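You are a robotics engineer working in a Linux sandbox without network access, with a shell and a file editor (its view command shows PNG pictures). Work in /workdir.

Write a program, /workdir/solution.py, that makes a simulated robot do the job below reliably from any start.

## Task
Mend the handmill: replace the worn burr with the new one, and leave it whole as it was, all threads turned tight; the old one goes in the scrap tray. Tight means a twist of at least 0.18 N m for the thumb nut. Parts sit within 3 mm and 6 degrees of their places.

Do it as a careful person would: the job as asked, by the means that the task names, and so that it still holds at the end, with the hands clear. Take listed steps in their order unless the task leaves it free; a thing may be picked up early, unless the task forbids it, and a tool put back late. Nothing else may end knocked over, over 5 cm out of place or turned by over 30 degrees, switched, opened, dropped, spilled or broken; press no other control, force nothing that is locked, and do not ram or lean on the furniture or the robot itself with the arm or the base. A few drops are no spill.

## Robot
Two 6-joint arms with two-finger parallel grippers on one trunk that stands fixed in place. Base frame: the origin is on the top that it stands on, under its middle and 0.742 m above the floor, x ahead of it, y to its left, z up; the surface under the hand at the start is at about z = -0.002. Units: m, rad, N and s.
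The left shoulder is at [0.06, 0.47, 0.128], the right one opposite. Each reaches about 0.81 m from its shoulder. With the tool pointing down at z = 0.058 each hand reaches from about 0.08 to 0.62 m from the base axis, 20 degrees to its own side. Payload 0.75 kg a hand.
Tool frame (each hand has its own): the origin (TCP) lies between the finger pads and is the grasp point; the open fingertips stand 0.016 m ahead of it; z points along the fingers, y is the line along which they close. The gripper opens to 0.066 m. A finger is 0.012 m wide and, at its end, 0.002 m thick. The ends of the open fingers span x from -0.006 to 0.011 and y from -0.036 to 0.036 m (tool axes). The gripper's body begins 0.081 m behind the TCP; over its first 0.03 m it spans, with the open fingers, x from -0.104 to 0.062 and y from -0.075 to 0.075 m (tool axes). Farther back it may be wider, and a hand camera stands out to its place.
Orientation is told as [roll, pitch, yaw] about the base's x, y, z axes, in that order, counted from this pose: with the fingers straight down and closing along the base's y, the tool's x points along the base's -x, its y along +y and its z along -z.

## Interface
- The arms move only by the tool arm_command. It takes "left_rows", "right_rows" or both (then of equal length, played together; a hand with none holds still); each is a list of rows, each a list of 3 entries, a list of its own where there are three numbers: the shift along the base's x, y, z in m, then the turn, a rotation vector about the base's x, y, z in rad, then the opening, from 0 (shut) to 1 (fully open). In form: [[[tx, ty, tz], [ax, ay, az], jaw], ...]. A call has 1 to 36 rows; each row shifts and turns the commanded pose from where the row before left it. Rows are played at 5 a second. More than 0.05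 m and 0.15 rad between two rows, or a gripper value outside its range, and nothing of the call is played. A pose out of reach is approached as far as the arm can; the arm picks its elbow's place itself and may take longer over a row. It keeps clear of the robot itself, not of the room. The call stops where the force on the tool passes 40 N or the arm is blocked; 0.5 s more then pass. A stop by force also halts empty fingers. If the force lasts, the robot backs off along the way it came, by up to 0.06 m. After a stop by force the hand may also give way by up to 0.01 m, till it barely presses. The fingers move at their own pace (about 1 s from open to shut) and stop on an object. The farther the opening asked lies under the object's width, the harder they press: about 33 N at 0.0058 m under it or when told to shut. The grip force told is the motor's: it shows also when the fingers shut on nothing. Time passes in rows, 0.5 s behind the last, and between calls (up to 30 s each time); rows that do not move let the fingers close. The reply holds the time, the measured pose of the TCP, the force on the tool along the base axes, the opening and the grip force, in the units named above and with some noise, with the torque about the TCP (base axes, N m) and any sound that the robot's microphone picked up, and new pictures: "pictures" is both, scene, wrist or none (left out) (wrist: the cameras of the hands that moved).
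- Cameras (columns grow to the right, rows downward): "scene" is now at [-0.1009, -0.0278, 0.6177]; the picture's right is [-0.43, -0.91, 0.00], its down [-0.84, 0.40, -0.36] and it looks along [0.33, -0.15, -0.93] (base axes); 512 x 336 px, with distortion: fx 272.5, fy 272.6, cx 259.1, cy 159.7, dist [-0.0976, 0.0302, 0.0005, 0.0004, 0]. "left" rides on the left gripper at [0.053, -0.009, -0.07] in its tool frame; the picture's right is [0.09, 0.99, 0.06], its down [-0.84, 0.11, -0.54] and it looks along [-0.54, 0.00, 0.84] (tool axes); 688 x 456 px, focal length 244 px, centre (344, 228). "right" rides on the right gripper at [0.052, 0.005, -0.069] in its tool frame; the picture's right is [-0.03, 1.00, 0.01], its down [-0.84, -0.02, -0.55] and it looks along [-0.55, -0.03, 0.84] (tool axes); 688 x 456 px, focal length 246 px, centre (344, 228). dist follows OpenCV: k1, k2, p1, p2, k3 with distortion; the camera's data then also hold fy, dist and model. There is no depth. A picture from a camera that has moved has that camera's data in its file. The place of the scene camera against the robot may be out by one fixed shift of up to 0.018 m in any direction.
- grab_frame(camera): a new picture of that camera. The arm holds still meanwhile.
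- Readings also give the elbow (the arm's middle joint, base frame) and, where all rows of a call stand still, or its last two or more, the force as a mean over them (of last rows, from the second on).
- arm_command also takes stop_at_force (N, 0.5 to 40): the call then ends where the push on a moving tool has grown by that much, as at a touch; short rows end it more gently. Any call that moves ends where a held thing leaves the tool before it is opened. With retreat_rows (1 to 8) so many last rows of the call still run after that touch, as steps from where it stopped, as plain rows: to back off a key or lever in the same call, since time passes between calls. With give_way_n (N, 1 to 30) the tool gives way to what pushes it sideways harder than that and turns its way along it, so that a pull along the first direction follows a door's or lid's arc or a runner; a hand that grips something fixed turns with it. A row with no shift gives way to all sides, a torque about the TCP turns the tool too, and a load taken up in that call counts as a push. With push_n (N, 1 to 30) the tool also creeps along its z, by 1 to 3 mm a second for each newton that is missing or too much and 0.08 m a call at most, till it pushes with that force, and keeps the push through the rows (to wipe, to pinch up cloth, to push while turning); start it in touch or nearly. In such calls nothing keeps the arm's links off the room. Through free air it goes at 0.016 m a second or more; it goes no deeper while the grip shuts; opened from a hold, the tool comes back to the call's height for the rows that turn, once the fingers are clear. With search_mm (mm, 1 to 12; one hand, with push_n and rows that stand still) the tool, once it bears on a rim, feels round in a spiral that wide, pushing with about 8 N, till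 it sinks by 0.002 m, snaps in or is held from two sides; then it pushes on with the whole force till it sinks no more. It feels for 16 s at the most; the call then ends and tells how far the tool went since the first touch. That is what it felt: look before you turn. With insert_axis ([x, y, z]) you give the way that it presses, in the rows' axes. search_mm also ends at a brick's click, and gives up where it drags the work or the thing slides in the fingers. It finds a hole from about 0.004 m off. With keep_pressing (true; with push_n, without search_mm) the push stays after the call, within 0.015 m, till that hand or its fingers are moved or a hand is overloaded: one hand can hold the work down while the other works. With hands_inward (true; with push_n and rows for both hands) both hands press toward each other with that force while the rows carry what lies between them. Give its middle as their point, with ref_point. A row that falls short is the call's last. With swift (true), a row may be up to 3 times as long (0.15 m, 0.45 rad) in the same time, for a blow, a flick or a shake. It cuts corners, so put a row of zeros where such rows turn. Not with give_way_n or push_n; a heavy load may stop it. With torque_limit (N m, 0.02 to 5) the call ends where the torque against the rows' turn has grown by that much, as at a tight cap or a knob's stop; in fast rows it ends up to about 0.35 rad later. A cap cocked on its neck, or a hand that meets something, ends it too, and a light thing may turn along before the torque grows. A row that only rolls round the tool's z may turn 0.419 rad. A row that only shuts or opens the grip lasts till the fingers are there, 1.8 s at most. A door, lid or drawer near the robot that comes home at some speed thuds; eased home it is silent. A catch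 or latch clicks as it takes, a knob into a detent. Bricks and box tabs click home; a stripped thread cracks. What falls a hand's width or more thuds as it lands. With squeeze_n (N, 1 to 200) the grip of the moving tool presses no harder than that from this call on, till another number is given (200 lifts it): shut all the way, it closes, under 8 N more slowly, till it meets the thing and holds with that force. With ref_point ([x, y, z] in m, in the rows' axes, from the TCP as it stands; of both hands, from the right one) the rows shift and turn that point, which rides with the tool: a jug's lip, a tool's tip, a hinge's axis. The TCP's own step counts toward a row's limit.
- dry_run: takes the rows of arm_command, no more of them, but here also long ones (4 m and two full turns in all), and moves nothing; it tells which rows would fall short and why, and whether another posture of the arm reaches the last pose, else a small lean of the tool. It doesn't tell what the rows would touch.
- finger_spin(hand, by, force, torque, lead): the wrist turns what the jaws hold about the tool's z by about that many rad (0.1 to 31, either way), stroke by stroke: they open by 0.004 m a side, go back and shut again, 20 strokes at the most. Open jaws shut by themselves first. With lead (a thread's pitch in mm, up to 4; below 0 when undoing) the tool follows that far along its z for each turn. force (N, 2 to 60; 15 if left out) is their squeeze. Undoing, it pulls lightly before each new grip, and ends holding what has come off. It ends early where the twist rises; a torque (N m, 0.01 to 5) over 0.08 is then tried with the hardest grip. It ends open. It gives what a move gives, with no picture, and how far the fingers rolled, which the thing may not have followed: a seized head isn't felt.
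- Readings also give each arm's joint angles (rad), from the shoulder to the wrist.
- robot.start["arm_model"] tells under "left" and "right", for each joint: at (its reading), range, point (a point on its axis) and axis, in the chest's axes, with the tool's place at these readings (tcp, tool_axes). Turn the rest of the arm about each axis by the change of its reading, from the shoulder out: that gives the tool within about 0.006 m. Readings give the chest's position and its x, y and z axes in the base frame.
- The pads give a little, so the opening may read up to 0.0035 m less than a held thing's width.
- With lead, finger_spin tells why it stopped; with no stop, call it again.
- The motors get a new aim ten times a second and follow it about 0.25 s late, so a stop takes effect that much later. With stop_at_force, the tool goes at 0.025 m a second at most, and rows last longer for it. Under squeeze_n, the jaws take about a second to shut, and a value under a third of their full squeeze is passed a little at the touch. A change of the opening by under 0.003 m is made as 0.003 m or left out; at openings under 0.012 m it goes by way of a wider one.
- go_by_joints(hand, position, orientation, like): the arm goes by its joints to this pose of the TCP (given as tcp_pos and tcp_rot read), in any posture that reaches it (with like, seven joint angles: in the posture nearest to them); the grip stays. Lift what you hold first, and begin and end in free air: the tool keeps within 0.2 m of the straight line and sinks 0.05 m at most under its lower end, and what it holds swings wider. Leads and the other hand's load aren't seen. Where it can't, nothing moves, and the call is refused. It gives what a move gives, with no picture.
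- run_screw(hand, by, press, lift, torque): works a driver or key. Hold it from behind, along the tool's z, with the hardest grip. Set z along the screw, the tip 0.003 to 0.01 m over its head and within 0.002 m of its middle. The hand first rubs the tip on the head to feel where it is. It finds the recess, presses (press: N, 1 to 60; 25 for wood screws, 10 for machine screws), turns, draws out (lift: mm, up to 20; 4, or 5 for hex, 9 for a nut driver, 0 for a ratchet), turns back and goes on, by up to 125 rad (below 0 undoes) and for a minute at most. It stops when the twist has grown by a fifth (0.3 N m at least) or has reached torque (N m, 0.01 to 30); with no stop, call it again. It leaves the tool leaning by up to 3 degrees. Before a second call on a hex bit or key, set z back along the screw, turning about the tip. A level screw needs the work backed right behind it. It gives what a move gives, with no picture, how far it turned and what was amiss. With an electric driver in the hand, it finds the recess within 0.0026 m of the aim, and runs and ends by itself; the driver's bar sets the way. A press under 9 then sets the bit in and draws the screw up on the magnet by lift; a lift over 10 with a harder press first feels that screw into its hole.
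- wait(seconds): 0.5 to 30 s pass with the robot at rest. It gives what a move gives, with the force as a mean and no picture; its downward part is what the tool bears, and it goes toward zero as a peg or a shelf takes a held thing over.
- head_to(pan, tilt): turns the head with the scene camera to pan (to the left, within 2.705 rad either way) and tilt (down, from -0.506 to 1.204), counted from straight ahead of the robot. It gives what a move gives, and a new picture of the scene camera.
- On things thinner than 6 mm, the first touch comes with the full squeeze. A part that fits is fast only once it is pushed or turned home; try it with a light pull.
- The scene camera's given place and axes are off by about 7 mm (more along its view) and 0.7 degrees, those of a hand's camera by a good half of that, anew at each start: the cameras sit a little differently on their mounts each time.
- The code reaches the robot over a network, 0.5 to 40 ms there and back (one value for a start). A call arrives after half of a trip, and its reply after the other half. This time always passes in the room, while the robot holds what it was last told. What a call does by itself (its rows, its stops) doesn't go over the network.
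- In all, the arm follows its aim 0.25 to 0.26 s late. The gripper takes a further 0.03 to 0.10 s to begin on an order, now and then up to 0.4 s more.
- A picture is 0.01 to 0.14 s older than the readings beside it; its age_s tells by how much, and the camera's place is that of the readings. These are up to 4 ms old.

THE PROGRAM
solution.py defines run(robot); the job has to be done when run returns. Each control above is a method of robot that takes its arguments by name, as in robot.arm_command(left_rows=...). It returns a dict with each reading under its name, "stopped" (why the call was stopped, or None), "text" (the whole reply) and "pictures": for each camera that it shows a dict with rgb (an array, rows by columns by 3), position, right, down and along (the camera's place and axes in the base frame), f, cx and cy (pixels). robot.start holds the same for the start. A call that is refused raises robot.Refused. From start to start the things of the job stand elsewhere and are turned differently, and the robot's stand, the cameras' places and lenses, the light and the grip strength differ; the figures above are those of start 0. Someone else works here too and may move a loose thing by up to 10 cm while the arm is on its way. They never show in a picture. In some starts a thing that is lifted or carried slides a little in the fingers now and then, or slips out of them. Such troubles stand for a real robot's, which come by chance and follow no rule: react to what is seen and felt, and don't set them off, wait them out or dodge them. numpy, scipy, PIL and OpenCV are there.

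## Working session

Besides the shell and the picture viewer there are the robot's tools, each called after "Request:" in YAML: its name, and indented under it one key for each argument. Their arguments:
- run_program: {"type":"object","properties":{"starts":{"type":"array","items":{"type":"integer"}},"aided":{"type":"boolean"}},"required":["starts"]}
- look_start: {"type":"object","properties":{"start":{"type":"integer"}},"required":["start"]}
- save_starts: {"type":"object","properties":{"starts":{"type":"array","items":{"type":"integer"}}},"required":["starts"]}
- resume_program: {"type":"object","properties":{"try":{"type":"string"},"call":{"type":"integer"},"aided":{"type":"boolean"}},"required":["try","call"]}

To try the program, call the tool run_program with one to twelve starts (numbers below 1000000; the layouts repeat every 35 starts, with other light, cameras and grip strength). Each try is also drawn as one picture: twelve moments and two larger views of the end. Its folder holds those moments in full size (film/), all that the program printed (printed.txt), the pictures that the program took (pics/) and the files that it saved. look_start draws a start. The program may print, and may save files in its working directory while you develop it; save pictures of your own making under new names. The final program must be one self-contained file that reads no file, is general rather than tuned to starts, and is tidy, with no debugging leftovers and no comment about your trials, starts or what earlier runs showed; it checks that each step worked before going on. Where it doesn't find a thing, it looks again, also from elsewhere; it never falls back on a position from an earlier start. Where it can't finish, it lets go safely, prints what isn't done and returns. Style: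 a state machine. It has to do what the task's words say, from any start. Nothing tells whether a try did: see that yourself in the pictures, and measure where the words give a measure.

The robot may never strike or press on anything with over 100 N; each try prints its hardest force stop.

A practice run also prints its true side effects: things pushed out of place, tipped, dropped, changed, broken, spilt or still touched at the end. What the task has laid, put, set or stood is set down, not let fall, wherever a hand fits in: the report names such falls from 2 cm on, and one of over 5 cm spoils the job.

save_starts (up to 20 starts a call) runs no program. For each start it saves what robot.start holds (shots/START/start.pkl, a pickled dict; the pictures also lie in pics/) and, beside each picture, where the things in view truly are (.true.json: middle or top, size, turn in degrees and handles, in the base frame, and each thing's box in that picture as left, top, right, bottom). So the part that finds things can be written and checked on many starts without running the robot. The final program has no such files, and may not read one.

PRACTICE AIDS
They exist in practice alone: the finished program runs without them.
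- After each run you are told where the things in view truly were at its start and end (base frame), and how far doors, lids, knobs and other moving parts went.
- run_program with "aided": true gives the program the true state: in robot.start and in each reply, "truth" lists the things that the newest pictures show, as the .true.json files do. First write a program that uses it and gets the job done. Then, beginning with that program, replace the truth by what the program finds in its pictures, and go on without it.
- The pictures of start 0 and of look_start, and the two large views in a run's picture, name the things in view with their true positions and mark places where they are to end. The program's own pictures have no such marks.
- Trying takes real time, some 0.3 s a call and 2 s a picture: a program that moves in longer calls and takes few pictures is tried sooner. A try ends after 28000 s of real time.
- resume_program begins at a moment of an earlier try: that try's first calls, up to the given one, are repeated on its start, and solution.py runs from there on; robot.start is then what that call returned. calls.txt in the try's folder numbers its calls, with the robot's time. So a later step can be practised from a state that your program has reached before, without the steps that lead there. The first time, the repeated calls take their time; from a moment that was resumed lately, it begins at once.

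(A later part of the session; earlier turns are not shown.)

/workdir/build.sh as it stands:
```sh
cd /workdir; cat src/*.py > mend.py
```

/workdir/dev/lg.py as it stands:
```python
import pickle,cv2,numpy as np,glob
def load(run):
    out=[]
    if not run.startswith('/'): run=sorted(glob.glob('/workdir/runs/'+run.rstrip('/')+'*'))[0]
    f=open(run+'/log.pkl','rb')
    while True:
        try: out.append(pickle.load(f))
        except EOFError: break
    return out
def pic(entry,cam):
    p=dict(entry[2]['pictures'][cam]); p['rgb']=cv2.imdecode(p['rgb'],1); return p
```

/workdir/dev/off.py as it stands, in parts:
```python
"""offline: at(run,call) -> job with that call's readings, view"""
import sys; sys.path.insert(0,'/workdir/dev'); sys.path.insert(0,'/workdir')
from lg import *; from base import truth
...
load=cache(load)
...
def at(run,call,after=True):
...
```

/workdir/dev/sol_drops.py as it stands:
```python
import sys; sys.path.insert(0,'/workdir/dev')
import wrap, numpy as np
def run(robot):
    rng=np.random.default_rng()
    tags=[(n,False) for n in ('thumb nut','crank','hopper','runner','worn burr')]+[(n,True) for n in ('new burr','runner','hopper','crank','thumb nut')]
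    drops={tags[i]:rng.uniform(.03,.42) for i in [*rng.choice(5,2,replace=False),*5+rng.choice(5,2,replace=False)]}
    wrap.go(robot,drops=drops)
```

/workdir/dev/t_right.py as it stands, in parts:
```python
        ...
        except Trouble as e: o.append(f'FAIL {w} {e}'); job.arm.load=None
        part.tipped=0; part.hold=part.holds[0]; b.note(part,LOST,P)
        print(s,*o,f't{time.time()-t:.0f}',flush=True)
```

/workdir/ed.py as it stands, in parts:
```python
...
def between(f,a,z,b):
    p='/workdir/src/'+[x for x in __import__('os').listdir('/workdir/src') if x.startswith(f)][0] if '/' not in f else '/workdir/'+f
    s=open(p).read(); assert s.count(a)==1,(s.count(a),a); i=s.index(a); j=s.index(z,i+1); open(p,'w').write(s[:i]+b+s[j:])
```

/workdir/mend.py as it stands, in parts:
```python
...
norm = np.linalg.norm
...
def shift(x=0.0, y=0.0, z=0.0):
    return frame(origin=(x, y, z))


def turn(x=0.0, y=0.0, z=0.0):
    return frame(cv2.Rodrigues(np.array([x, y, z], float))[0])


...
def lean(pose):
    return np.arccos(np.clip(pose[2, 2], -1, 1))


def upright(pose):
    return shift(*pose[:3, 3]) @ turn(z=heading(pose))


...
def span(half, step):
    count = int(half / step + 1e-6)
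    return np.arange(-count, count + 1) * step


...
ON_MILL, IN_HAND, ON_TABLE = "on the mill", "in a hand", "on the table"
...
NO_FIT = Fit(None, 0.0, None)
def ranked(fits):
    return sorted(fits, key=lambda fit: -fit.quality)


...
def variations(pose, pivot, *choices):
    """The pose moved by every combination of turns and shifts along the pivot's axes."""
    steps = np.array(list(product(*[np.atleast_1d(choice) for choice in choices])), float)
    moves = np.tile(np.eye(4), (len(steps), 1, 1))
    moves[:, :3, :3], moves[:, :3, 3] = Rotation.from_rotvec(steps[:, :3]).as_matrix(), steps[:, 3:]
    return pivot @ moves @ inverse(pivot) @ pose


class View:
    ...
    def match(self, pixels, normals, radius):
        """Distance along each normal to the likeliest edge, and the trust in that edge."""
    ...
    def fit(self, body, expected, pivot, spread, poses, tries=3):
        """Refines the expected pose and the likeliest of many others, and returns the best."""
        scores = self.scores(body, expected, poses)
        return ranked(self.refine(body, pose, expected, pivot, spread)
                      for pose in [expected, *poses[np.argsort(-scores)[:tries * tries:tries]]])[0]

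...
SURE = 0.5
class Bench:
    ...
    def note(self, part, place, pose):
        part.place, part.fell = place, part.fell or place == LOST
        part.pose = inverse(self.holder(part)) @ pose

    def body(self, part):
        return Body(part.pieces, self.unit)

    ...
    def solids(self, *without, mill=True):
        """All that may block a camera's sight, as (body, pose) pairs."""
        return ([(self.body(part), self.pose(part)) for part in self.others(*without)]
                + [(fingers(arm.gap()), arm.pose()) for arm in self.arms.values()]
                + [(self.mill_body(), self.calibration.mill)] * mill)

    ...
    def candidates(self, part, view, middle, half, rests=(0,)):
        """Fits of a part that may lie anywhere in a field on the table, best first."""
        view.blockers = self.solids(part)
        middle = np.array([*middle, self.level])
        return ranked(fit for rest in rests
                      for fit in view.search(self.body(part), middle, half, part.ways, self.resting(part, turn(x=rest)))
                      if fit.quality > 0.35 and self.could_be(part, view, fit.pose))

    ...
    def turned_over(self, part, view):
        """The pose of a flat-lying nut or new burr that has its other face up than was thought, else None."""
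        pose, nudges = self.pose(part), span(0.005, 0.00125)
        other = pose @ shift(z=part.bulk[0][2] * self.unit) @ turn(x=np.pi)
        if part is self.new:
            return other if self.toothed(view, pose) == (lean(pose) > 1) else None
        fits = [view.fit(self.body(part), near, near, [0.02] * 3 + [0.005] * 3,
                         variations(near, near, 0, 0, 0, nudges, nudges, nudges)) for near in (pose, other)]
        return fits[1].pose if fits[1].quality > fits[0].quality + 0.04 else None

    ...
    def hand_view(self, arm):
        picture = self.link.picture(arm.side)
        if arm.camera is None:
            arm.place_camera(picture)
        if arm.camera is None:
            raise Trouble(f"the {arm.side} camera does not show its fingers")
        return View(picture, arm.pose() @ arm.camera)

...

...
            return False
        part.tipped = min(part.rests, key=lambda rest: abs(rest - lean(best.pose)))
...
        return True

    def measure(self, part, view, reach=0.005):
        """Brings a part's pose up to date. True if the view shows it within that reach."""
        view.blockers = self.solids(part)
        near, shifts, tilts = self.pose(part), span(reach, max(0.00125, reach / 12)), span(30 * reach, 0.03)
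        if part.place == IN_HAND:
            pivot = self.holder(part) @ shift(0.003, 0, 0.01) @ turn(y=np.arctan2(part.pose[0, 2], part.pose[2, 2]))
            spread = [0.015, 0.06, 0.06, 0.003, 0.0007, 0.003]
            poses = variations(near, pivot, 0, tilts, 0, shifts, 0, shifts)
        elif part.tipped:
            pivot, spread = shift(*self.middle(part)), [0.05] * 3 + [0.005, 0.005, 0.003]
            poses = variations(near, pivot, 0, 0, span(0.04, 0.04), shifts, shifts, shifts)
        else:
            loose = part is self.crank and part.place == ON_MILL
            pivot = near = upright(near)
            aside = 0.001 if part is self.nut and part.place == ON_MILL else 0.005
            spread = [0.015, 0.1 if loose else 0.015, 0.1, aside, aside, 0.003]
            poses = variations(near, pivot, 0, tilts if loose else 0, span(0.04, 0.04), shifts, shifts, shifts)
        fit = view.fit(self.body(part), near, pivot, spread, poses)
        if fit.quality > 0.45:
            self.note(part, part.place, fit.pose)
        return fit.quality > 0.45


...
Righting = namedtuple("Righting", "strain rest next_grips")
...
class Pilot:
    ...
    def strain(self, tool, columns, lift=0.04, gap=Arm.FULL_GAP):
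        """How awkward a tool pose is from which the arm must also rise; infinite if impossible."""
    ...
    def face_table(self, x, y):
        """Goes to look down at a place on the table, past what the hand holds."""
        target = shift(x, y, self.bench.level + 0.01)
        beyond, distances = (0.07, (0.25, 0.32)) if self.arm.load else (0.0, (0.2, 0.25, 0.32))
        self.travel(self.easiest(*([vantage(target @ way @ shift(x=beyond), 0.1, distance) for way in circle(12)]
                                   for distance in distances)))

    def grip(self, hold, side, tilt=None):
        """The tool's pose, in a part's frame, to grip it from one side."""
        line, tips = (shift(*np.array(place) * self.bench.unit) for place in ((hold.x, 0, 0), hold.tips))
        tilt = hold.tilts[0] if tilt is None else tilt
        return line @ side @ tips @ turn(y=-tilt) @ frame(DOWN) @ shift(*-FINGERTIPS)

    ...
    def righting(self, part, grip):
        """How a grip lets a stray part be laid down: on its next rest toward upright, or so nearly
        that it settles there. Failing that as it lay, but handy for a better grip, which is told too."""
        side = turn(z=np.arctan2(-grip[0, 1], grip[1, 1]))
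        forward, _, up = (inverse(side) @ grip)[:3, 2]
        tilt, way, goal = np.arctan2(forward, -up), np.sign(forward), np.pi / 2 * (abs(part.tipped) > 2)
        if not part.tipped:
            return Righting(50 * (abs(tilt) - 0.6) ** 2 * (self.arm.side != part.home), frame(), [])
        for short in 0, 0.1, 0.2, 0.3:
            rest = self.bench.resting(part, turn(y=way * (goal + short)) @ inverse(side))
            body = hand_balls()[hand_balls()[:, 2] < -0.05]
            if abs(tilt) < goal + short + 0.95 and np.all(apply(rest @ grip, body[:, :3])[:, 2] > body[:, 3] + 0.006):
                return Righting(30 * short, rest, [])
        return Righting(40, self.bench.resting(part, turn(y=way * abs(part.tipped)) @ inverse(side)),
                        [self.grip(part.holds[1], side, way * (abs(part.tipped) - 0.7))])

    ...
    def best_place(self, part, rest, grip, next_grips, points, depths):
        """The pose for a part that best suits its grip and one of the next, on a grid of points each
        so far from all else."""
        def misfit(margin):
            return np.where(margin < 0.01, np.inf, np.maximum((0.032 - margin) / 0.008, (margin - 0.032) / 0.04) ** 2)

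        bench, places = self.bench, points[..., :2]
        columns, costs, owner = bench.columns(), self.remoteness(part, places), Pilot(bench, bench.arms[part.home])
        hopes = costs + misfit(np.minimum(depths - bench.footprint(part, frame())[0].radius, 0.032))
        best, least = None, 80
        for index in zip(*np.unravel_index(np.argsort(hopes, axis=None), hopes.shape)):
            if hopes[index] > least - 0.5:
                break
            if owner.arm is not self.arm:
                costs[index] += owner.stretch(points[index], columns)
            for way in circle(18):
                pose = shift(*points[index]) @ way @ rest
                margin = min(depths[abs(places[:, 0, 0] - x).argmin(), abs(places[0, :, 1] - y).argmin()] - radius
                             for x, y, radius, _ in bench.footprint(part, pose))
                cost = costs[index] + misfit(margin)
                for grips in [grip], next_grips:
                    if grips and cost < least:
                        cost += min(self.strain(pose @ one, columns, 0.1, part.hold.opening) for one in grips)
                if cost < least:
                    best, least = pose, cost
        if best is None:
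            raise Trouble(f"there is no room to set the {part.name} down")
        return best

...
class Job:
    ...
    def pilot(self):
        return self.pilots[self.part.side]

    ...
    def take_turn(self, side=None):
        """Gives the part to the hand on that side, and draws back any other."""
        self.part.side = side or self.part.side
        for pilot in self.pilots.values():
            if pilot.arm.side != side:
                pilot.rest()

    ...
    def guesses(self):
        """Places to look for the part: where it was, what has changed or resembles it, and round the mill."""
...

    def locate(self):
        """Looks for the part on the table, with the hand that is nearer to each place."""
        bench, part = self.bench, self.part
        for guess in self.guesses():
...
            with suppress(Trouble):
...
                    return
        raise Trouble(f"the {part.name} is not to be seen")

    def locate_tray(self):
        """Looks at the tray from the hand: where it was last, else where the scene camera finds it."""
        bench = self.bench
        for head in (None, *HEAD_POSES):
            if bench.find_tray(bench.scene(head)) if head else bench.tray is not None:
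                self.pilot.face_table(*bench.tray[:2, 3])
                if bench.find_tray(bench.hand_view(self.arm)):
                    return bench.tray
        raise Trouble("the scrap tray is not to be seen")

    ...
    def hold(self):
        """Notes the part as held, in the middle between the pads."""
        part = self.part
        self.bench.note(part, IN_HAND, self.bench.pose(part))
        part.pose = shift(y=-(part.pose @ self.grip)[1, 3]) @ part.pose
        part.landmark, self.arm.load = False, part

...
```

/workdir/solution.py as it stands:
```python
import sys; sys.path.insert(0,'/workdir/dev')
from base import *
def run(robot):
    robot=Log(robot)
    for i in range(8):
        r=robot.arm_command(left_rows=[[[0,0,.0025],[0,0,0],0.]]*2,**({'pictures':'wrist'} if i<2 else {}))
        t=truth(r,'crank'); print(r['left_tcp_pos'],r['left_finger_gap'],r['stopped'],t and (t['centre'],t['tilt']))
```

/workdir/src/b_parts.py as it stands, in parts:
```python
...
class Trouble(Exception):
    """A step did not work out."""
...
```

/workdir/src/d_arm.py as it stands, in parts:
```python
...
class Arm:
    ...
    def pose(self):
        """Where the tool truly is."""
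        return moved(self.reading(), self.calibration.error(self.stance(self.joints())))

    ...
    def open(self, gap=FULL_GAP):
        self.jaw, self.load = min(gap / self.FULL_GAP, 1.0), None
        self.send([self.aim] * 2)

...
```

```bash
cd /workdir && export OMP_NUM_THREADS=1 OPENBLAS_NUM_THREADS=1; python3 - <<'EOF'
import sys; sys.path.insert(0,'/workdir'); from ed import *
between('f',"    def locate(self):","    def locate_tray",'''    def locate(self):
        """Looks for the part on the table, with the hand that is nearer to each place."""
        bench, part = self.bench, self.part
        for guess in self.guesses():
            self.take_turn(min(self.pilots, key=lambda side: norm(self.pilots[side].chain.points[0, :2] - guess)
                               - 0.1 * (side == part.home)))
            with suppress(Trouble):
                self.pilot.face_table(*guess)
                if bench.find_on_table(part, bench.hand_view(self.arm), guess):
                    return
        raise Trouble(f"the {part.name} is not to be seen")

''')
sub('e',"    def measure(self, part, view, reach=0.005):",'''    def find_on_table(self, part, view, middle):
        """Seeks a part that rests in any way near a place on the table. True if it is there."""
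        best = NO_FIT
        for half, rests in (0.12, part.rests[:1]), (0, part.rests[1:]), (0.06, part.rests[1:]):
            if best.quality < 0.75:
                best = ranked([best, *self.candidates(part, view, middle, (half, half), rests)])[0]
        if best is NO_FIT or best.quality < SURE + 0.1 * abs(best.pose[2, 2]):
            return False
        part.tipped = min(part.rests, key=lambda rest: abs(rest - lean(best.pose)))
        self.note(part, ON_TABLE, best.pose)
        return True

    def measure(self, part, view, reach=0.005):''')
sub('dev/t_right.py',"part.astray=False","part.hold=part.holds[0]")
EOF
sh build.sh; (timeout 420 python3 dev/t_right.py '[5,6,7,8]' > /tmp/r1.txt 2>&1 &) ; cat > /tmp/n.py <<'EOF'
import sys,re; sys.path.insert(0,'/workdir/dev')
import off; from off import *
for run in ['032_start29','032_start30','032_start31','032_start33','032_start34','031_start8','031_start14','031_start20','031_start25','031_start26']:
    prev=''; out=[]
    for l in open(f'runs/{run}/trace.txt'):
        if re.match(r'\d+ [A-Z]',l): prev=l
        if 'thumb nut on the table' in l and 'APPROACH' in prev:
            c=int(l.split()[0]); job,b,v=at(run,c); v.blockers=b.solids(b.nut); P=b.pose(b.nut)
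            if .5<lean(P)<2.5: continue
            if lean(P)>1: P=P@shift(z=.0155)@turn(x=np.pi)
            P=upright(P); n=span(.005,.00125)
            q=[v.fit(b.body(b.nut),N,N,[.02]*3+[.005]*3,variations(N,N,0,0,0,n,n,n)).quality for N in (P,P@shift(z=.0155)@turn(x=np.pi))]
            out.append(f"{c}:{q[0]:.2f}/{q[1]:.2f}({l.split('/')[-1].strip() if '/' in l else '?'})")
    print(run,*out,flush=True); off.load.cache_clear()
EOF
python3 /tmp/n.py; sleep 200; cut -c1-130 /tmp/r1.txt
```

```text
032_start29 121:0.68/0.74(?) 131:0.69/0.75(?) 141:0.69/0.75(?)
032_start30 140:0.70/0.48(180) 170:0.68/0.70(?)
032_start31 116:0.60/0.66(?) 212:0.76/0.45(0)
032_start33 563:0.81/0.48(0) 563:0.81/0.48(0)
032_start34 590:0.69/0.40(0) 620:0.75/0.37(0)
031_start8 429:0.87/0.48(0)
031_start14 110:0.76/0.49(0) 436:0.71/0.44(0)
031_start20 407:0.84/0.48(0)
031_start25 430:0.67/0.39(0)
031_start26 385:0.76/0.45(0)
5 thu0.0 [ 0.06 -0.12] l 0.2/0.2>0.0 [0.22 0.23] t3
5 thu1.6 [ 0.32 -0.07] l 0.5/0.8>0.3 [0.23 0.24] t9
5 thu3.1 [0.16 0.21] l 0.7/0.8>1.6 [0.07 0.21] l 0.7/0.9>0.0 [0.11 0.17] t22
5 cra0.0 [0.24 0.17] t0
5 cra1.4 [0.08 0.15] l 0.6/0.9>0.3 [0.25 0.35] t2
5 cra-1.4 [0.05 0.18] l 0.5/0.9>0.0 [0.02 0.25] t3
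5 hop0.0 [0.11 0.2 ] t1
5 hop1.4 [0.17 0.18] l 0.5/0.9>0.0 [0.11 0.27] t6
5 hop3.1 [0.19 0.26] l 0.7/0.9>1.6 [0.05 0.17] l 0.5/0.9>0.0 [0.26 0.25] t5
5 run0.0 [0.33 0.06] t0
5 run1.8 [0.36 0.09] r 0.7/0.9>0.3 [ 0.27 -0.32] t1
5 wor0.0 [0.1  0.02] FAIL next there is no way to grip the worn burr t0
5 wor1.6 [0.18 0.23] l 0.8/0.8>0.0 [ 0.06 -0.11] t13
6 thu0.0 [0.24 0.07] t0
6 thu1.6 [0.09 0.19] l 0.7/0.9>0.0 [0.18 0.32] l 0.6/0.6>0.0 [0.06 0.31] t4
6 thu3.1 [0.3  0.14] l 0.7/0.8>1.6 [0.19 0.31] l 0.7/0.7>1.6 [0.02 0.28] l 0.6/0.8>0.2 [0.18 0.32] l 0.6/0.6>0.0 [0.06 0.31] t11
6 cra0.0 [0.25 0.07] l 0.4/0.5>0.0 [0.02 0.26] t3
6 cra1.4 [0.14 0.19] l 0.5/0.9>0.0 [0.33 0.07] t4
6 cra-1.4 [0.05 0.23] l 0.7/0.9>0.0 [0.03 0.2 ] t3
6 hop0.0 [0.12 0.25] t1
6 hop1.4 [0.06 0.21] l 0.5/0.9>0.0 [0.17 0.28] t2
6 hop3.1 [0.02 0.2 ] l 0.7/0.9>1.6 [0.34 0.04] l 0.9/0.9>1.4 [0.04 0.28] l 0.9/0.9>1.4 [0.34 0.05] l 0.9/0.9>1.4 [0.04 0.28] l 0.9
6 run0.0 [ 0.14 -0.07] t0
6 run1.8 [ 0.1  -0.03] r 0.7/0.9>0.3 [ 0.05 -0.2 ] t8
6 wor0.0 [ 0.08 -0.11] t0
6 wor1.6 [ 0.18 -0.05] r 0.8/0.8>0.0 [ 0.05 -0.2 ] t17
7 thu0.0 [ 0.11 -0.09] t1
7 thu1.6 [0.01 0.14] l 0.7/0.9>0.0 [0.25 0.36] t11
7 thu3.1 [ 0.25 -0.08] r 0.7/0.8>1.6 [0.4  0.01] l 0.5/0.8>0.3 [0.2  0.32] t18
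7 cra0.0 [0.31 0.07] l 0.2/0.2>0.0 [0.23 0.24] t2
7 cra1.4 [ 0.32 -0.02] l 0.2/0.9>0.3 [0.05 0.19] t10
7 cra-1.4 [ 0.34 -0.07] l 0.2/0.9>0.3 [0.2  0.32] t9
7 hop0.0 [0.33 0.09] t1
7 hop1.4 [0.2  0.19] l 0.5/0.9>0.0 [0.26 0.34] t2
```

```bash
cd /workdir && python3 - <<'EOF'
import sys; sys.path.insert(0,'/workdir'); from ed import *
sub('e',"pose, nudges = self.pose(part), span(0.005, 0.00125)","pose, nudges = self.pose(part), span(0.0075, 0.00125)")
sub('e',"fits[1].quality > fits[0].quality + 0.04 else None","fits[1].quality > fits[0].quality - 0.13 * pose[2, 2] else None")
sub('e',"Righting(30 * short, rest, [])","Righting(30 * short, rest, [self.grip(part.holds[1], side, way * (goal - 0.7))] if goal else [])")
sub('e',"return Righting(40, ","return Righting(100, ")
sub('e',"""                for grips in [grip], next_grips:
                    if grips and cost < least:
                        cost += min(self.strain(pose @ one, columns, 0.1, part.hold.opening) for one in grips)
""","""                if cost < least:
                    cost += self.strain(pose @ grip, columns, 0.1, part.hold.opening)
                if cost < least and next_grips:
                    cost += min(30, *(self.strain(pose @ one, columns, 0.1, part.hold.opening) for one in next_grips))
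""")
EOF
sh build.sh; cp dev/sol_drops.py solution.py; pkill -f t_right; python3 -c "import mend"
```

```text
(no output)
```

Request:
run_program:
  starts: [27,29,30,31,32,34,3,5]
  aided: true

```text
start 27: the program ran to its end; ended at 406 s after 167 calls; force stops 0; side effects: none; picture: runs/034_start27/film.png
truly, at the start (base frame, m): new burr middle [0.224, -0.129, 0.002], turned 10.0 degrees; runner with its shaft middle [0.188, 0.061, 0.129], turned -84.0 degrees; brass hopper middle [0.188, 0.061, 0.109], turned -84.0 degrees; crank middle [0.193, 0.019, 0.179], turned -84.0 degrees; thumb nut middle [0.188, 0.061, 0.182], turned -178.0 degrees; scrap tray top [0.121, -0.283, 0.0], turned -74.0 degrees; scrap tray middle [0.121, -0.283, 0.007], turned -74.0 degrees; leaflet middle [0.475, 0.335, 0.132], turned -85.0 degrees; sealed herb jar middle [0.584, -0.105, 0.068], turned -80.0 degrees; sealed herb jar middle [0.59, -0.306, 0.068], turned -115.0 degrees
truly, at the end (base frame, m): new burr middle [0.224, -0.129, 0.002], turned 10.0 degrees; runner with its shaft middle [0.188, 0.061, 0.129], turned -84.0 degrees; brass hopper middle [0.188, 0.061, 0.109], turned -84.0 degrees; crank middle [0.34, 0.169, 0.01], turned 159.0 degrees; thumb nut middle [0.196, 0.205, 0.004], turned 161.0 degrees; scrap tray top [0.121, -0.283, 0.0], turned -74.0 degrees; leaflet middle [0.477, 0.336, 0.132], turned -85.0 degrees; scrap tray middle [0.121, -0.283, 0.007], turned -74.0 degrees
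(test drop) ('crank', False)
Trouble: the crank slipped out of the fingers.
Trouble: there is no way to grip the crank.
Trouble: there is no way to grip the crank.
Trouble: there is no way to grip the crank.
Trouble: there is no way to grip the crank.
Trouble: there is no way to grip the crank.
Trouble: there is no way to grip the crank.
Trouble: there is no way to grip the crank.
Trouble: there is no way to grip the crank.
Not done: putting the crank on the table; it is on the table.
Not done: putting the hopper on the table; it is on the mill.
Not done: putting the runner on the table; it is on the mill.
Not done: putting the worn burr in the scrap tray; it is on the mill.
Not done: putting the new burr on the mill; it is on the table.
Not done: putting the runner on the mill; it is on the mill.
Not done: putting the hopper on the mill; it is on the mill.
Not done: putting the crank on the mill; it is on the table.
Not done: putting the thumb nut on the mill; it is on the table.

start 29: the program ran to its end; ended at 385 s after 172 calls; force stops 0; side effects: none; picture: runs/034_start29/film.png
truly, at the start (base frame, m): new burr middle [0.364, -0.06, 0.0], turned -128.0 degrees; runner with its shaft middle [0.173, 0.051, 0.127], turned -85.0 degrees; brass hopper middle [0.173, 0.051, 0.107], turned -85.0 degrees; crank middle [0.177, 0.009, 0.177], turned -85.0 degrees; thumb nut middle [0.173, 0.051, 0.181], turned -86.0 degrees; scrap tray top [0.245, -0.353, -0.002], turned -58.0 degrees; leaflet middle [0.405, 0.323, 0.129], turned -83.0 degrees; scrap tray middle [0.245, -0.353, 0.005], turned -58.0 degrees; sealed herb jar middle [0.557, -0.138, 0.066], turned -62.0 degrees; sealed herb jar middle [0.567, -0.3, 0.066], turned -59.0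 degrees
truly, at the end (base frame, m): new burr middle [0.364, -0.06, 0.0], turned -128.0 degrees; runner with its shaft middle [0.173, 0.051, 0.127], turned -85.0 degrees; brass hopper middle [0.173, 0.051, 0.107], turned -85.0 degrees; crank middle [0.097, 0.023, 0.007], turned 114.0 degrees; thumb nut middle [0.165, 0.186, 0.002], turned -81.0 degrees; scrap tray top [0.245, -0.353, -0.002], turned -58.0 degrees; leaflet middle [0.405, 0.323, 0.129], turned -83.0 degrees; scrap tray middle [0.245, -0.353, 0.005], turned -58.0 degrees
(test drop) ('crank', False)
Trouble: the crank slipped out of the fingers.
Trouble: the left arm cannot reach there.
Trouble: there is no way to grip the crank.
Trouble: there is no way to grip the crank.
Trouble: there is no way to grip the crank.
Trouble: there is no way to grip the crank.
Trouble: there is no way to grip the crank.
Trouble: there is no way to grip the crank.
Trouble: there is no way to grip the crank.
Not done: putting the crank on the table; it is on the table.
Not done: putting the hopper on the table; it is on the mill.
Not done: putting the runner on the table; it is on the mill.
Not done: putting the worn burr in the scrap tray; it is on the mill.
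Not done: putting the new burr on the mill; it is on the table.
Not done: putting the runner on the mill; it is on the mill.
Not done: putting the hopper on the mill; it is on the mill.
Not done: putting the crank on the mill; it is on the table.
Not done: putting the thumb nut on the mill; it is on the table.

start 30: the program ran to its end; ended at 570 s after 205 calls; force stops 0; side effects: none; picture: runs/034_start30/film.png
truly, at the start (base frame, m): new burr middle [0.352, -0.332, 0.002], turned -47.0 degrees; runner with its shaft middle [0.197, 0.021, 0.123], turned -95.0 degrees; brass hopper middle [0.197, 0.021, 0.104], turned -95.0 degrees; crank middle [0.194, -0.018, 0.174], turned -95.0 degrees; thumb nut middle [0.197, 0.021, 0.172], turned -95.0 degrees; scrap tray top [0.024, -0.301, 0.0], turned -83.0 degrees; sealed herb jar middle [0.49, -0.383, 0.068], turned -135.0 degrees; sealed herb jar middle [0.543, -0.24, 0.068], turned -49.0 degrees; sealed herb jar middle [0.503, -0.511, 0.068], turned -101.0 degrees; leaflet middle [0.513, 0.22, 0.121], turned -97.0 degrees; scrap tray middle [0.024, -0.301, 0.007], turned -83.0 degrees
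truly, at the end (base frame, m): new burr middle [0.352, -0.332, 0.002], turned -47.0 degrees; runner with its shaft middle [0.197, 0.021, 0.123], turned -133.0 degrees; brass hopper middle [0.197, 0.022, 0.104], turned -95.0 degrees; crank middle [0.169, -0.008, 0.171], turned -133.0 degrees; thumb nut middle [0.209, 0.043, 0.133], turned -103.0 degrees; scrap tray top [0.024, -0.301, 0.0], turned -83.0 degrees; sealed herb jar middle [0.49, -0.383, 0.068], turned -135.0 degrees; sealed herb jar middle [0.503, -0.511, 0.068], turned -101.0 degrees; scrap tray middle [0.024, -0.301, 0.007], turned -83.0 degrees; leaflet middle [0.513, 0.22, 0.121], turned -97.0 degrees; sealed herb jar middle [0.543, -0.24, 0.068], turned -49.0 degrees
(test drop) ('thumb nut', False)
Trouble: the thumb nut slipped out of the fingers.
Trouble: the thumb nut is not to be seen.
Trouble: there is no way to grip the thumb nut.
Trouble: there is no way to grip the thumb nut.
Trouble: there is no way to grip the thumb nut.
Trouble: there is no way to grip the thumb nut.
Trouble: there is no way to grip the thumb nut.
Trouble: there is no way to grip the thumb nut.
Trouble: there is no way to grip the thumb nut.
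Not done: putting the thumb nut on the table; it is on the table.
Not done: putting the crank on the table; it is on the mill.
Not done: putting the hopper on the table; it is on the mill.
Not done: putting the runner on the table; it is on the mill.
Not done: putting the worn burr in the scrap tray; it is on the mill.
Not done: putting the new burr on the mill; it is on the table.
Not done: putting the runner on the mill; it is on the mill.
Not done: putting the hopper on the mill; it is on the mill.
Not done: putting the crank on the mill; it is on the mill.
Not done: putting the thumb nut on the mill; it is on the table.

start 31: the program ran to its end; ended at 1610 s after 895 calls; force stops 0; side effects: quern hopper was dropped, not set down; quern crank was dropped, not set down; picture: runs/034_start31/film.png
truly, at the start (base frame, m): new burr middle [0.211, -0.099, -0.003], turned -126.0 degrees; runner with its shaft middle [0.175, 0.076, 0.117], turned -95.0 degrees; brass hopper middle [0.175, 0.076, 0.099], turned -95.0 degrees; crank middle [0.172, 0.038, 0.168], turned -95.0 degrees; thumb nut middle [0.175, 0.076, 0.166], turned -95.0 degrees; scrap tray top [0.206, -0.319, -0.005], turned 135.0 degrees; sealed herb jar middle [0.487, -0.206, 0.067], turned -96.0 degrees; scrap tray middle [0.206, -0.319, 0.002], turned 135.0 degrees; leaflet middle [0.433, 0.334, 0.122], turned -85.0 degrees; sealed herb jar middle [0.521, -0.326, 0.067], turned -90.0 degrees
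truly, at the end (base frame, m): runner with its shaft middle [0.176, 0.076, 0.117], turned 0.0 degrees; brass hopper middle [0.175, 0.077, 0.099], turned 160.0 degrees; crank middle [0.174, 0.038, 0.168], turned -92.0 degrees; thumb nut middle [0.175, 0.076, 0.166], turned 132.0 degrees; worn burr middle [0.209, -0.318, 0.001], turned 14.0 degrees; scrap tray top [0.206, -0.319, -0.005], turned 135.0 degrees; leaflet middle [0.435, 0.335, 0.122], turned -84.0 degrees; scrap tray middle [0.206, -0.319, 0.002], turned 135.0 degrees; sealed herb jar middle [0.455, -0.457, 0.067], turned -74.0 degrees; sealed herb jar middle [0.521, -0.326, 0.067], turned -90.0 degrees; sealed herb jar middle [0.487, -0.206, 0.067], turned -96.0 degrees
(test drop) ('crank', False)
Trouble: the crank slipped out of the fingers.
Trouble: the runner slipped out of the fingers.
(test drop) ('worn burr', False)
Trouble: the worn burr slipped out of the fingers.
(test drop) ('hopper', True)
Trouble: the hopper slipped out of the fingers.
(test drop) ('crank', True)
Trouble: the crank slipped out of the fingers.
Trouble: the left hand feels nothing under it.
Trouble: the left hand feels nothing under it.
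Trouble: the left hand feels nothing under it.
The thumb nut took a twist of 0.32 N m.
The thumb nut took a twist of 0.38 N m.
The handmill is mended.

start 32: the program ran to its end; ended at 1439 s after 707 calls; force stops 0; side effects: quern hopper was dropped, not set down; quern runner was dropped, not set down; quern burr was dropped, not set down; picture: runs/034_start32/film.png
truly, at the start (base frame, m): new burr middle [0.225, -0.12, 0.005], turned 163.0 degrees; runner with its shaft middle [0.145, 0.074, 0.137], turned -92.0 degrees; brass hopper middle [0.145, 0.074, 0.116], turned -92.0 degrees; crank middle [0.143, 0.03, 0.189], turned -92.0 degrees; thumb nut middle [0.145, 0.074, 0.192], turned 177.0 degrees; scrap tray top [0.015, -0.265, 0.003], turned -80.0 degrees; sealed herb jar middle [0.45, -0.196, 0.074], turned -61.0 degrees; sealed herb jar middle [0.483, -0.312, 0.074], turned -70.0 degrees; leaflet middle [0.407, 0.374, 0.142], turned -91.0 degrees; sealed herb jar middle [0.511, -0.453, 0.074], turned -14.0 degrees
truly, at the end (base frame, m): runner with its shaft middle [0.145, 0.074, 0.137], turned -92.0 degrees; brass hopper middle [0.145, 0.074, 0.116], turned 35.0 degrees; crank middle [0.143, 0.03, 0.189], turned -92.0 degrees; thumb nut middle [0.162, 0.084, 0.149], turned -71.0 degrees; worn burr middle [0.015, -0.265, 0.009], turned 180.0 degrees; scrap tray top [0.015, -0.265, 0.003], turned -80.0 degrees; leaflet middle [0.407, 0.374, 0.142], turned -91.0 degrees; sealed herb jar middle [0.483, -0.312, 0.074], turned -70.0 degrees; sealed herb jar middle [0.45, -0.196, 0.074], turned -61.0 degrees; sealed herb jar middle [0.511, -0.453, 0.074], turned -14.0 degrees; scrap tray middle [0.015, -0.265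, 0.009], turned -80.0 degrees
Trouble: the thumb nut slipped out of the fingers.
Trouble: the left arm was held up: stopped in row 16 (left hand): the held thing left the tool; the commanded pose is now the measured one.
(test drop) ('hopper', False)
Trouble: the hopper slipped out of the fingers.
(test drop) ('runner', False)
Trouble: the runner slipped out of the fingers.
(test drop) ('new burr', True)
Trouble: the new burr slipped out of the fingers.
Trouble: the hopper slipped out of the fingers.
(test drop) ('thumb nut', True)
Trouble: the thumb nut slipped out of the fingers.
Trouble: the thumb nut is not where it was.
Trouble: the thumb nut is not where it was.
Trouble: there is no way to grip the thumb nut.
Trouble: there is no way to grip the thumb nut.
Trouble: there is no way to grip the thumb nut.
Trouble: there is no way to grip the thumb nut.
Trouble: there is no way to grip the thumb nut.
Trouble: there is no way to grip the thumb nut.
Not done: putting the thumb nut on the mill; it is on the table.

start 34: the program ran to its end; ended at 1474 s after 747 calls; force stops 0; side effects: quern burr old was dropped, not set down; quern runner was dropped, not set down; quern nut was dropped, not set down; picture: runs/034_start34/film.png
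truly, at the start (base frame, m): new burr middle [0.263, -0.246, 0.005], turned 168.0 degrees; runner with its shaft middle [0.172, 0.05, 0.138], turned -91.0 degrees; brass hopper middle [0.172, 0.05, 0.117], turned -91.0 degrees; crank middle [0.171, 0.007, 0.193], turned -91.0 degrees; thumb nut middle [0.172, 0.05, 0.193], turned 89.0 degrees; scrap tray top [0.139, -0.307, 0.002], turned -108.0 degrees; leaflet middle [0.389, 0.265, 0.122], turned -73.0 degrees; sealed herb jar middle [0.481, -0.346, 0.073], turned -32.0 degrees; sealed herb jar middle [0.533, -0.173, 0.073], turned -116.0 degrees; scrap tray middle [0.139, -0.307, 0.008], turned -108.0 degrees; sealed herb jar middle [0.498, -0.489, 0.073], turned -62.0 degrees
truly, at the end (base frame, m): runner with its shaft middle [0.172, 0.051, 0.138], turned 179.0 degrees; brass hopper middle [0.173, 0.05, 0.117], turned -75.0 degrees; crank middle [0.171, 0.008, 0.194], turned -92.0 degrees; thumb nut middle [0.172, 0.05, 0.192], turned -150.0 degrees; worn burr middle [0.139, -0.3, 0.008], turned -31.0 degrees; scrap tray top [0.139, -0.307, 0.002], turned -108.0 degrees; leaflet middle [0.389, 0.265, 0.122], turned -73.0 degrees; scrap tray middle [0.139, -0.307, 0.008], turned -108.0 degrees; sealed herb jar middle [0.481, -0.346, 0.073], turned -32.0 degrees; sealed herb jar middle [0.498, -0.489, 0.073], turned -62.0 degrees
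(test drop) ('hopper', False)
Trouble: the hopper slipped out of the fingers.
(test drop) ('worn burr', False)
Trouble: the worn burr slipped out of the fingers.
(test drop) ('runner', True)
Trouble: the runner slipped out of the fingers.
(test drop) ('thumb nut', True)
Trouble: the thumb nut slipped out of the fingers.
Trouble: the thumb nut is not where it was.
The thumb nut took a twist of 0.32 N m.
The handmill is mended.

start 3: the program ran to its end; ended at 1041 s after 456 calls; force stops 0; side effects: none; picture: runs/034_start3/film.png
truly, at the start (base frame, m): new burr middle [0.22, -0.175, 0.005], turned 123.0 degrees; runner with its shaft middle [0.172, 0.054, 0.125], turned -85.0 degrees; brass hopper middle [0.172, 0.054, 0.106], turned -85.0 degrees; crank middle [0.175, 0.016, 0.176], turned -85.0 degrees; thumb nut middle [0.172, 0.054, 0.174], turned -85.0 degrees; scrap tray top [0.063, -0.291, 0.002], turned -95.0 degrees; leaflet middle [0.351, 0.312, 0.14], turned -81.0 degrees; sealed herb jar middle [0.581, -0.134, 0.073], turned -47.0 degrees; sealed herb jar middle [0.581, -0.284, 0.073], turned -80.0 degrees; scrap tray middle [0.063, -0.291, 0.009], turned -95.0 degrees; sealed herb jar middle [0.577, -0.408, 0.073], turned -34.0 degrees
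truly, at the end (base frame, m): new burr middle [0.217, -0.177, 0.005], turned 123.0 degrees; runner with its shaft middle [0.283, -0.345, 0.039], turned 180.0 degrees; brass hopper middle [0.122, 0.239, 0.039], turned -60.0 degrees; crank middle [0.025, 0.138, 0.02], turned -101.0 degrees; thumb nut middle [0.007, 0.234, 0.006], turned 168.0 degrees; worn burr middle [0.068, -0.269, 0.008], turned 165.0 degrees; scrap tray top [0.064, -0.283, 0.002], turned -96.0 degrees; leaflet middle [0.351, 0.312, 0.14], turned -81.0 degrees; scrap tray middle [0.064, -0.283, 0.009], turned -96.0 degrees
(test drop) ('thumb nut', False)
Trouble: the thumb nut slipped out of the fingers.
Trouble: the thumb nut slipped out of the fingers.
(test drop) ('crank', False)
Trouble: the crank slipped out of the fingers.
(test drop) ('new burr', True)
Trouble: the new burr slipped out of the fingers.
Trouble: the new burr is not where it was.
Trouble: the new burr is not where it was.
Trouble: the new burr is not where it was.
Trouble: the new burr is not where it was.
Trouble: the new burr is not where it was.
Trouble: the new burr is not where it was.
Trouble: the new burr is not where it was.
Trouble: the new burr is not where it was.
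Not done: putting the new burr on the mill; it is not found.
Not done: putting the runner on the mill; it is on the table.
Not done: putting the hopper on the mill; it is on the table.
Not done: putting the crank on the mill; it is on the table.
Not done: putting the thumb nut on the mill; it is on the table.

start 5: the program ran to its end; ended at 578 s after 290 calls; force stops 0; side effects: none; picture: runs/034_start5/film.png
truly, at the start (base frame, m): new burr middle [0.148, -0.167, 0.005], turned 56.0 degrees; runner with its shaft middle [0.2, 0.046, 0.127], turned -94.0 degrees; brass hopper middle [0.2, 0.046, 0.108], turned -94.0 degrees; crank middle [0.197, 0.007, 0.179], turned -94.0 degrees; thumb nut middle [0.2, 0.046, 0.176], turned -94.0 degrees; scrap tray top [0.076, -0.285, 0.003], turned -89.0 degrees; sealed herb jar middle [0.527, -0.231, 0.07], turned -117.0 degrees; leaflet middle [0.469, 0.243, 0.14], turned -77.0 degrees; sealed herb jar middle [0.51, -0.351, 0.07], turned -49.0 degrees; scrap tray middle [0.076, -0.285, 0.01], turned -89.0 degrees; sealed herb jar middle [0.508, -0.472, 0.07], turned -106.0 degrees
truly, at the end (base frame, m): new burr middle [0.148, -0.167, 0.005], turned 56.0 degrees; runner with its shaft middle [0.199, 0.046, 0.127], turned -81.0 degrees; brass hopper middle [0.035, 0.265, 0.039], turned -170.0 degrees; crank middle [0.242, 0.194, 0.021], turned -39.0 degrees; thumb nut middle [0.113, 0.18, 0.007], turned 157.0 degrees; worn burr middle [0.2, 0.046, 0.08], turned -93.0 degrees; scrap tray top [0.076, -0.285, 0.003], turned -89.0 degrees; leaflet middle [0.47, 0.243, 0.14], turned -77.0 degrees; scrap tray middle [0.076, -0.285, 0.01], turned -89.0 degrees; sealed herb jar middle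 [0.51, -0.351, 0.07], turned -49.0 degrees; sealed herb jar middle [0.508, -0.472, 0.07], turned -106.0 degrees; sealed herb jar middle [0.527, -0.231, 0.07], turned -117.0 degrees
(test drop) ('hopper', False)
Trouble: the hopper slipped out of the fingers.
Trouble: the left arm was held up: out of reach.
Trouble: the left arm was held up: out of reach.
Trouble: the left arm was held up: out of reach.
Trouble: the left arm was held up: out of reach.
Trouble: the left arm was held up: out of reach.
Trouble: the left arm was held up: out of reach.
Trouble: the left arm was held up: out of reach.
Trouble: the left arm was held up: out of reach.
Not done: putting the hopper on the table; it is on the table.
Not done: putting the runner on the table; it is on the mill.
Not done: putting the worn burr in the scrap tray; it is on the mill.
Not done: putting the new burr on the mill; it is on the table.
Not done: putting the runner on the mill; it is on the mill.
Not done: putting the hopper on the mill; it is on the table.
Not done: putting the crank on the mill; it is on the table.
Not done: putting the thumb nut on the mill; it is on the table.
```

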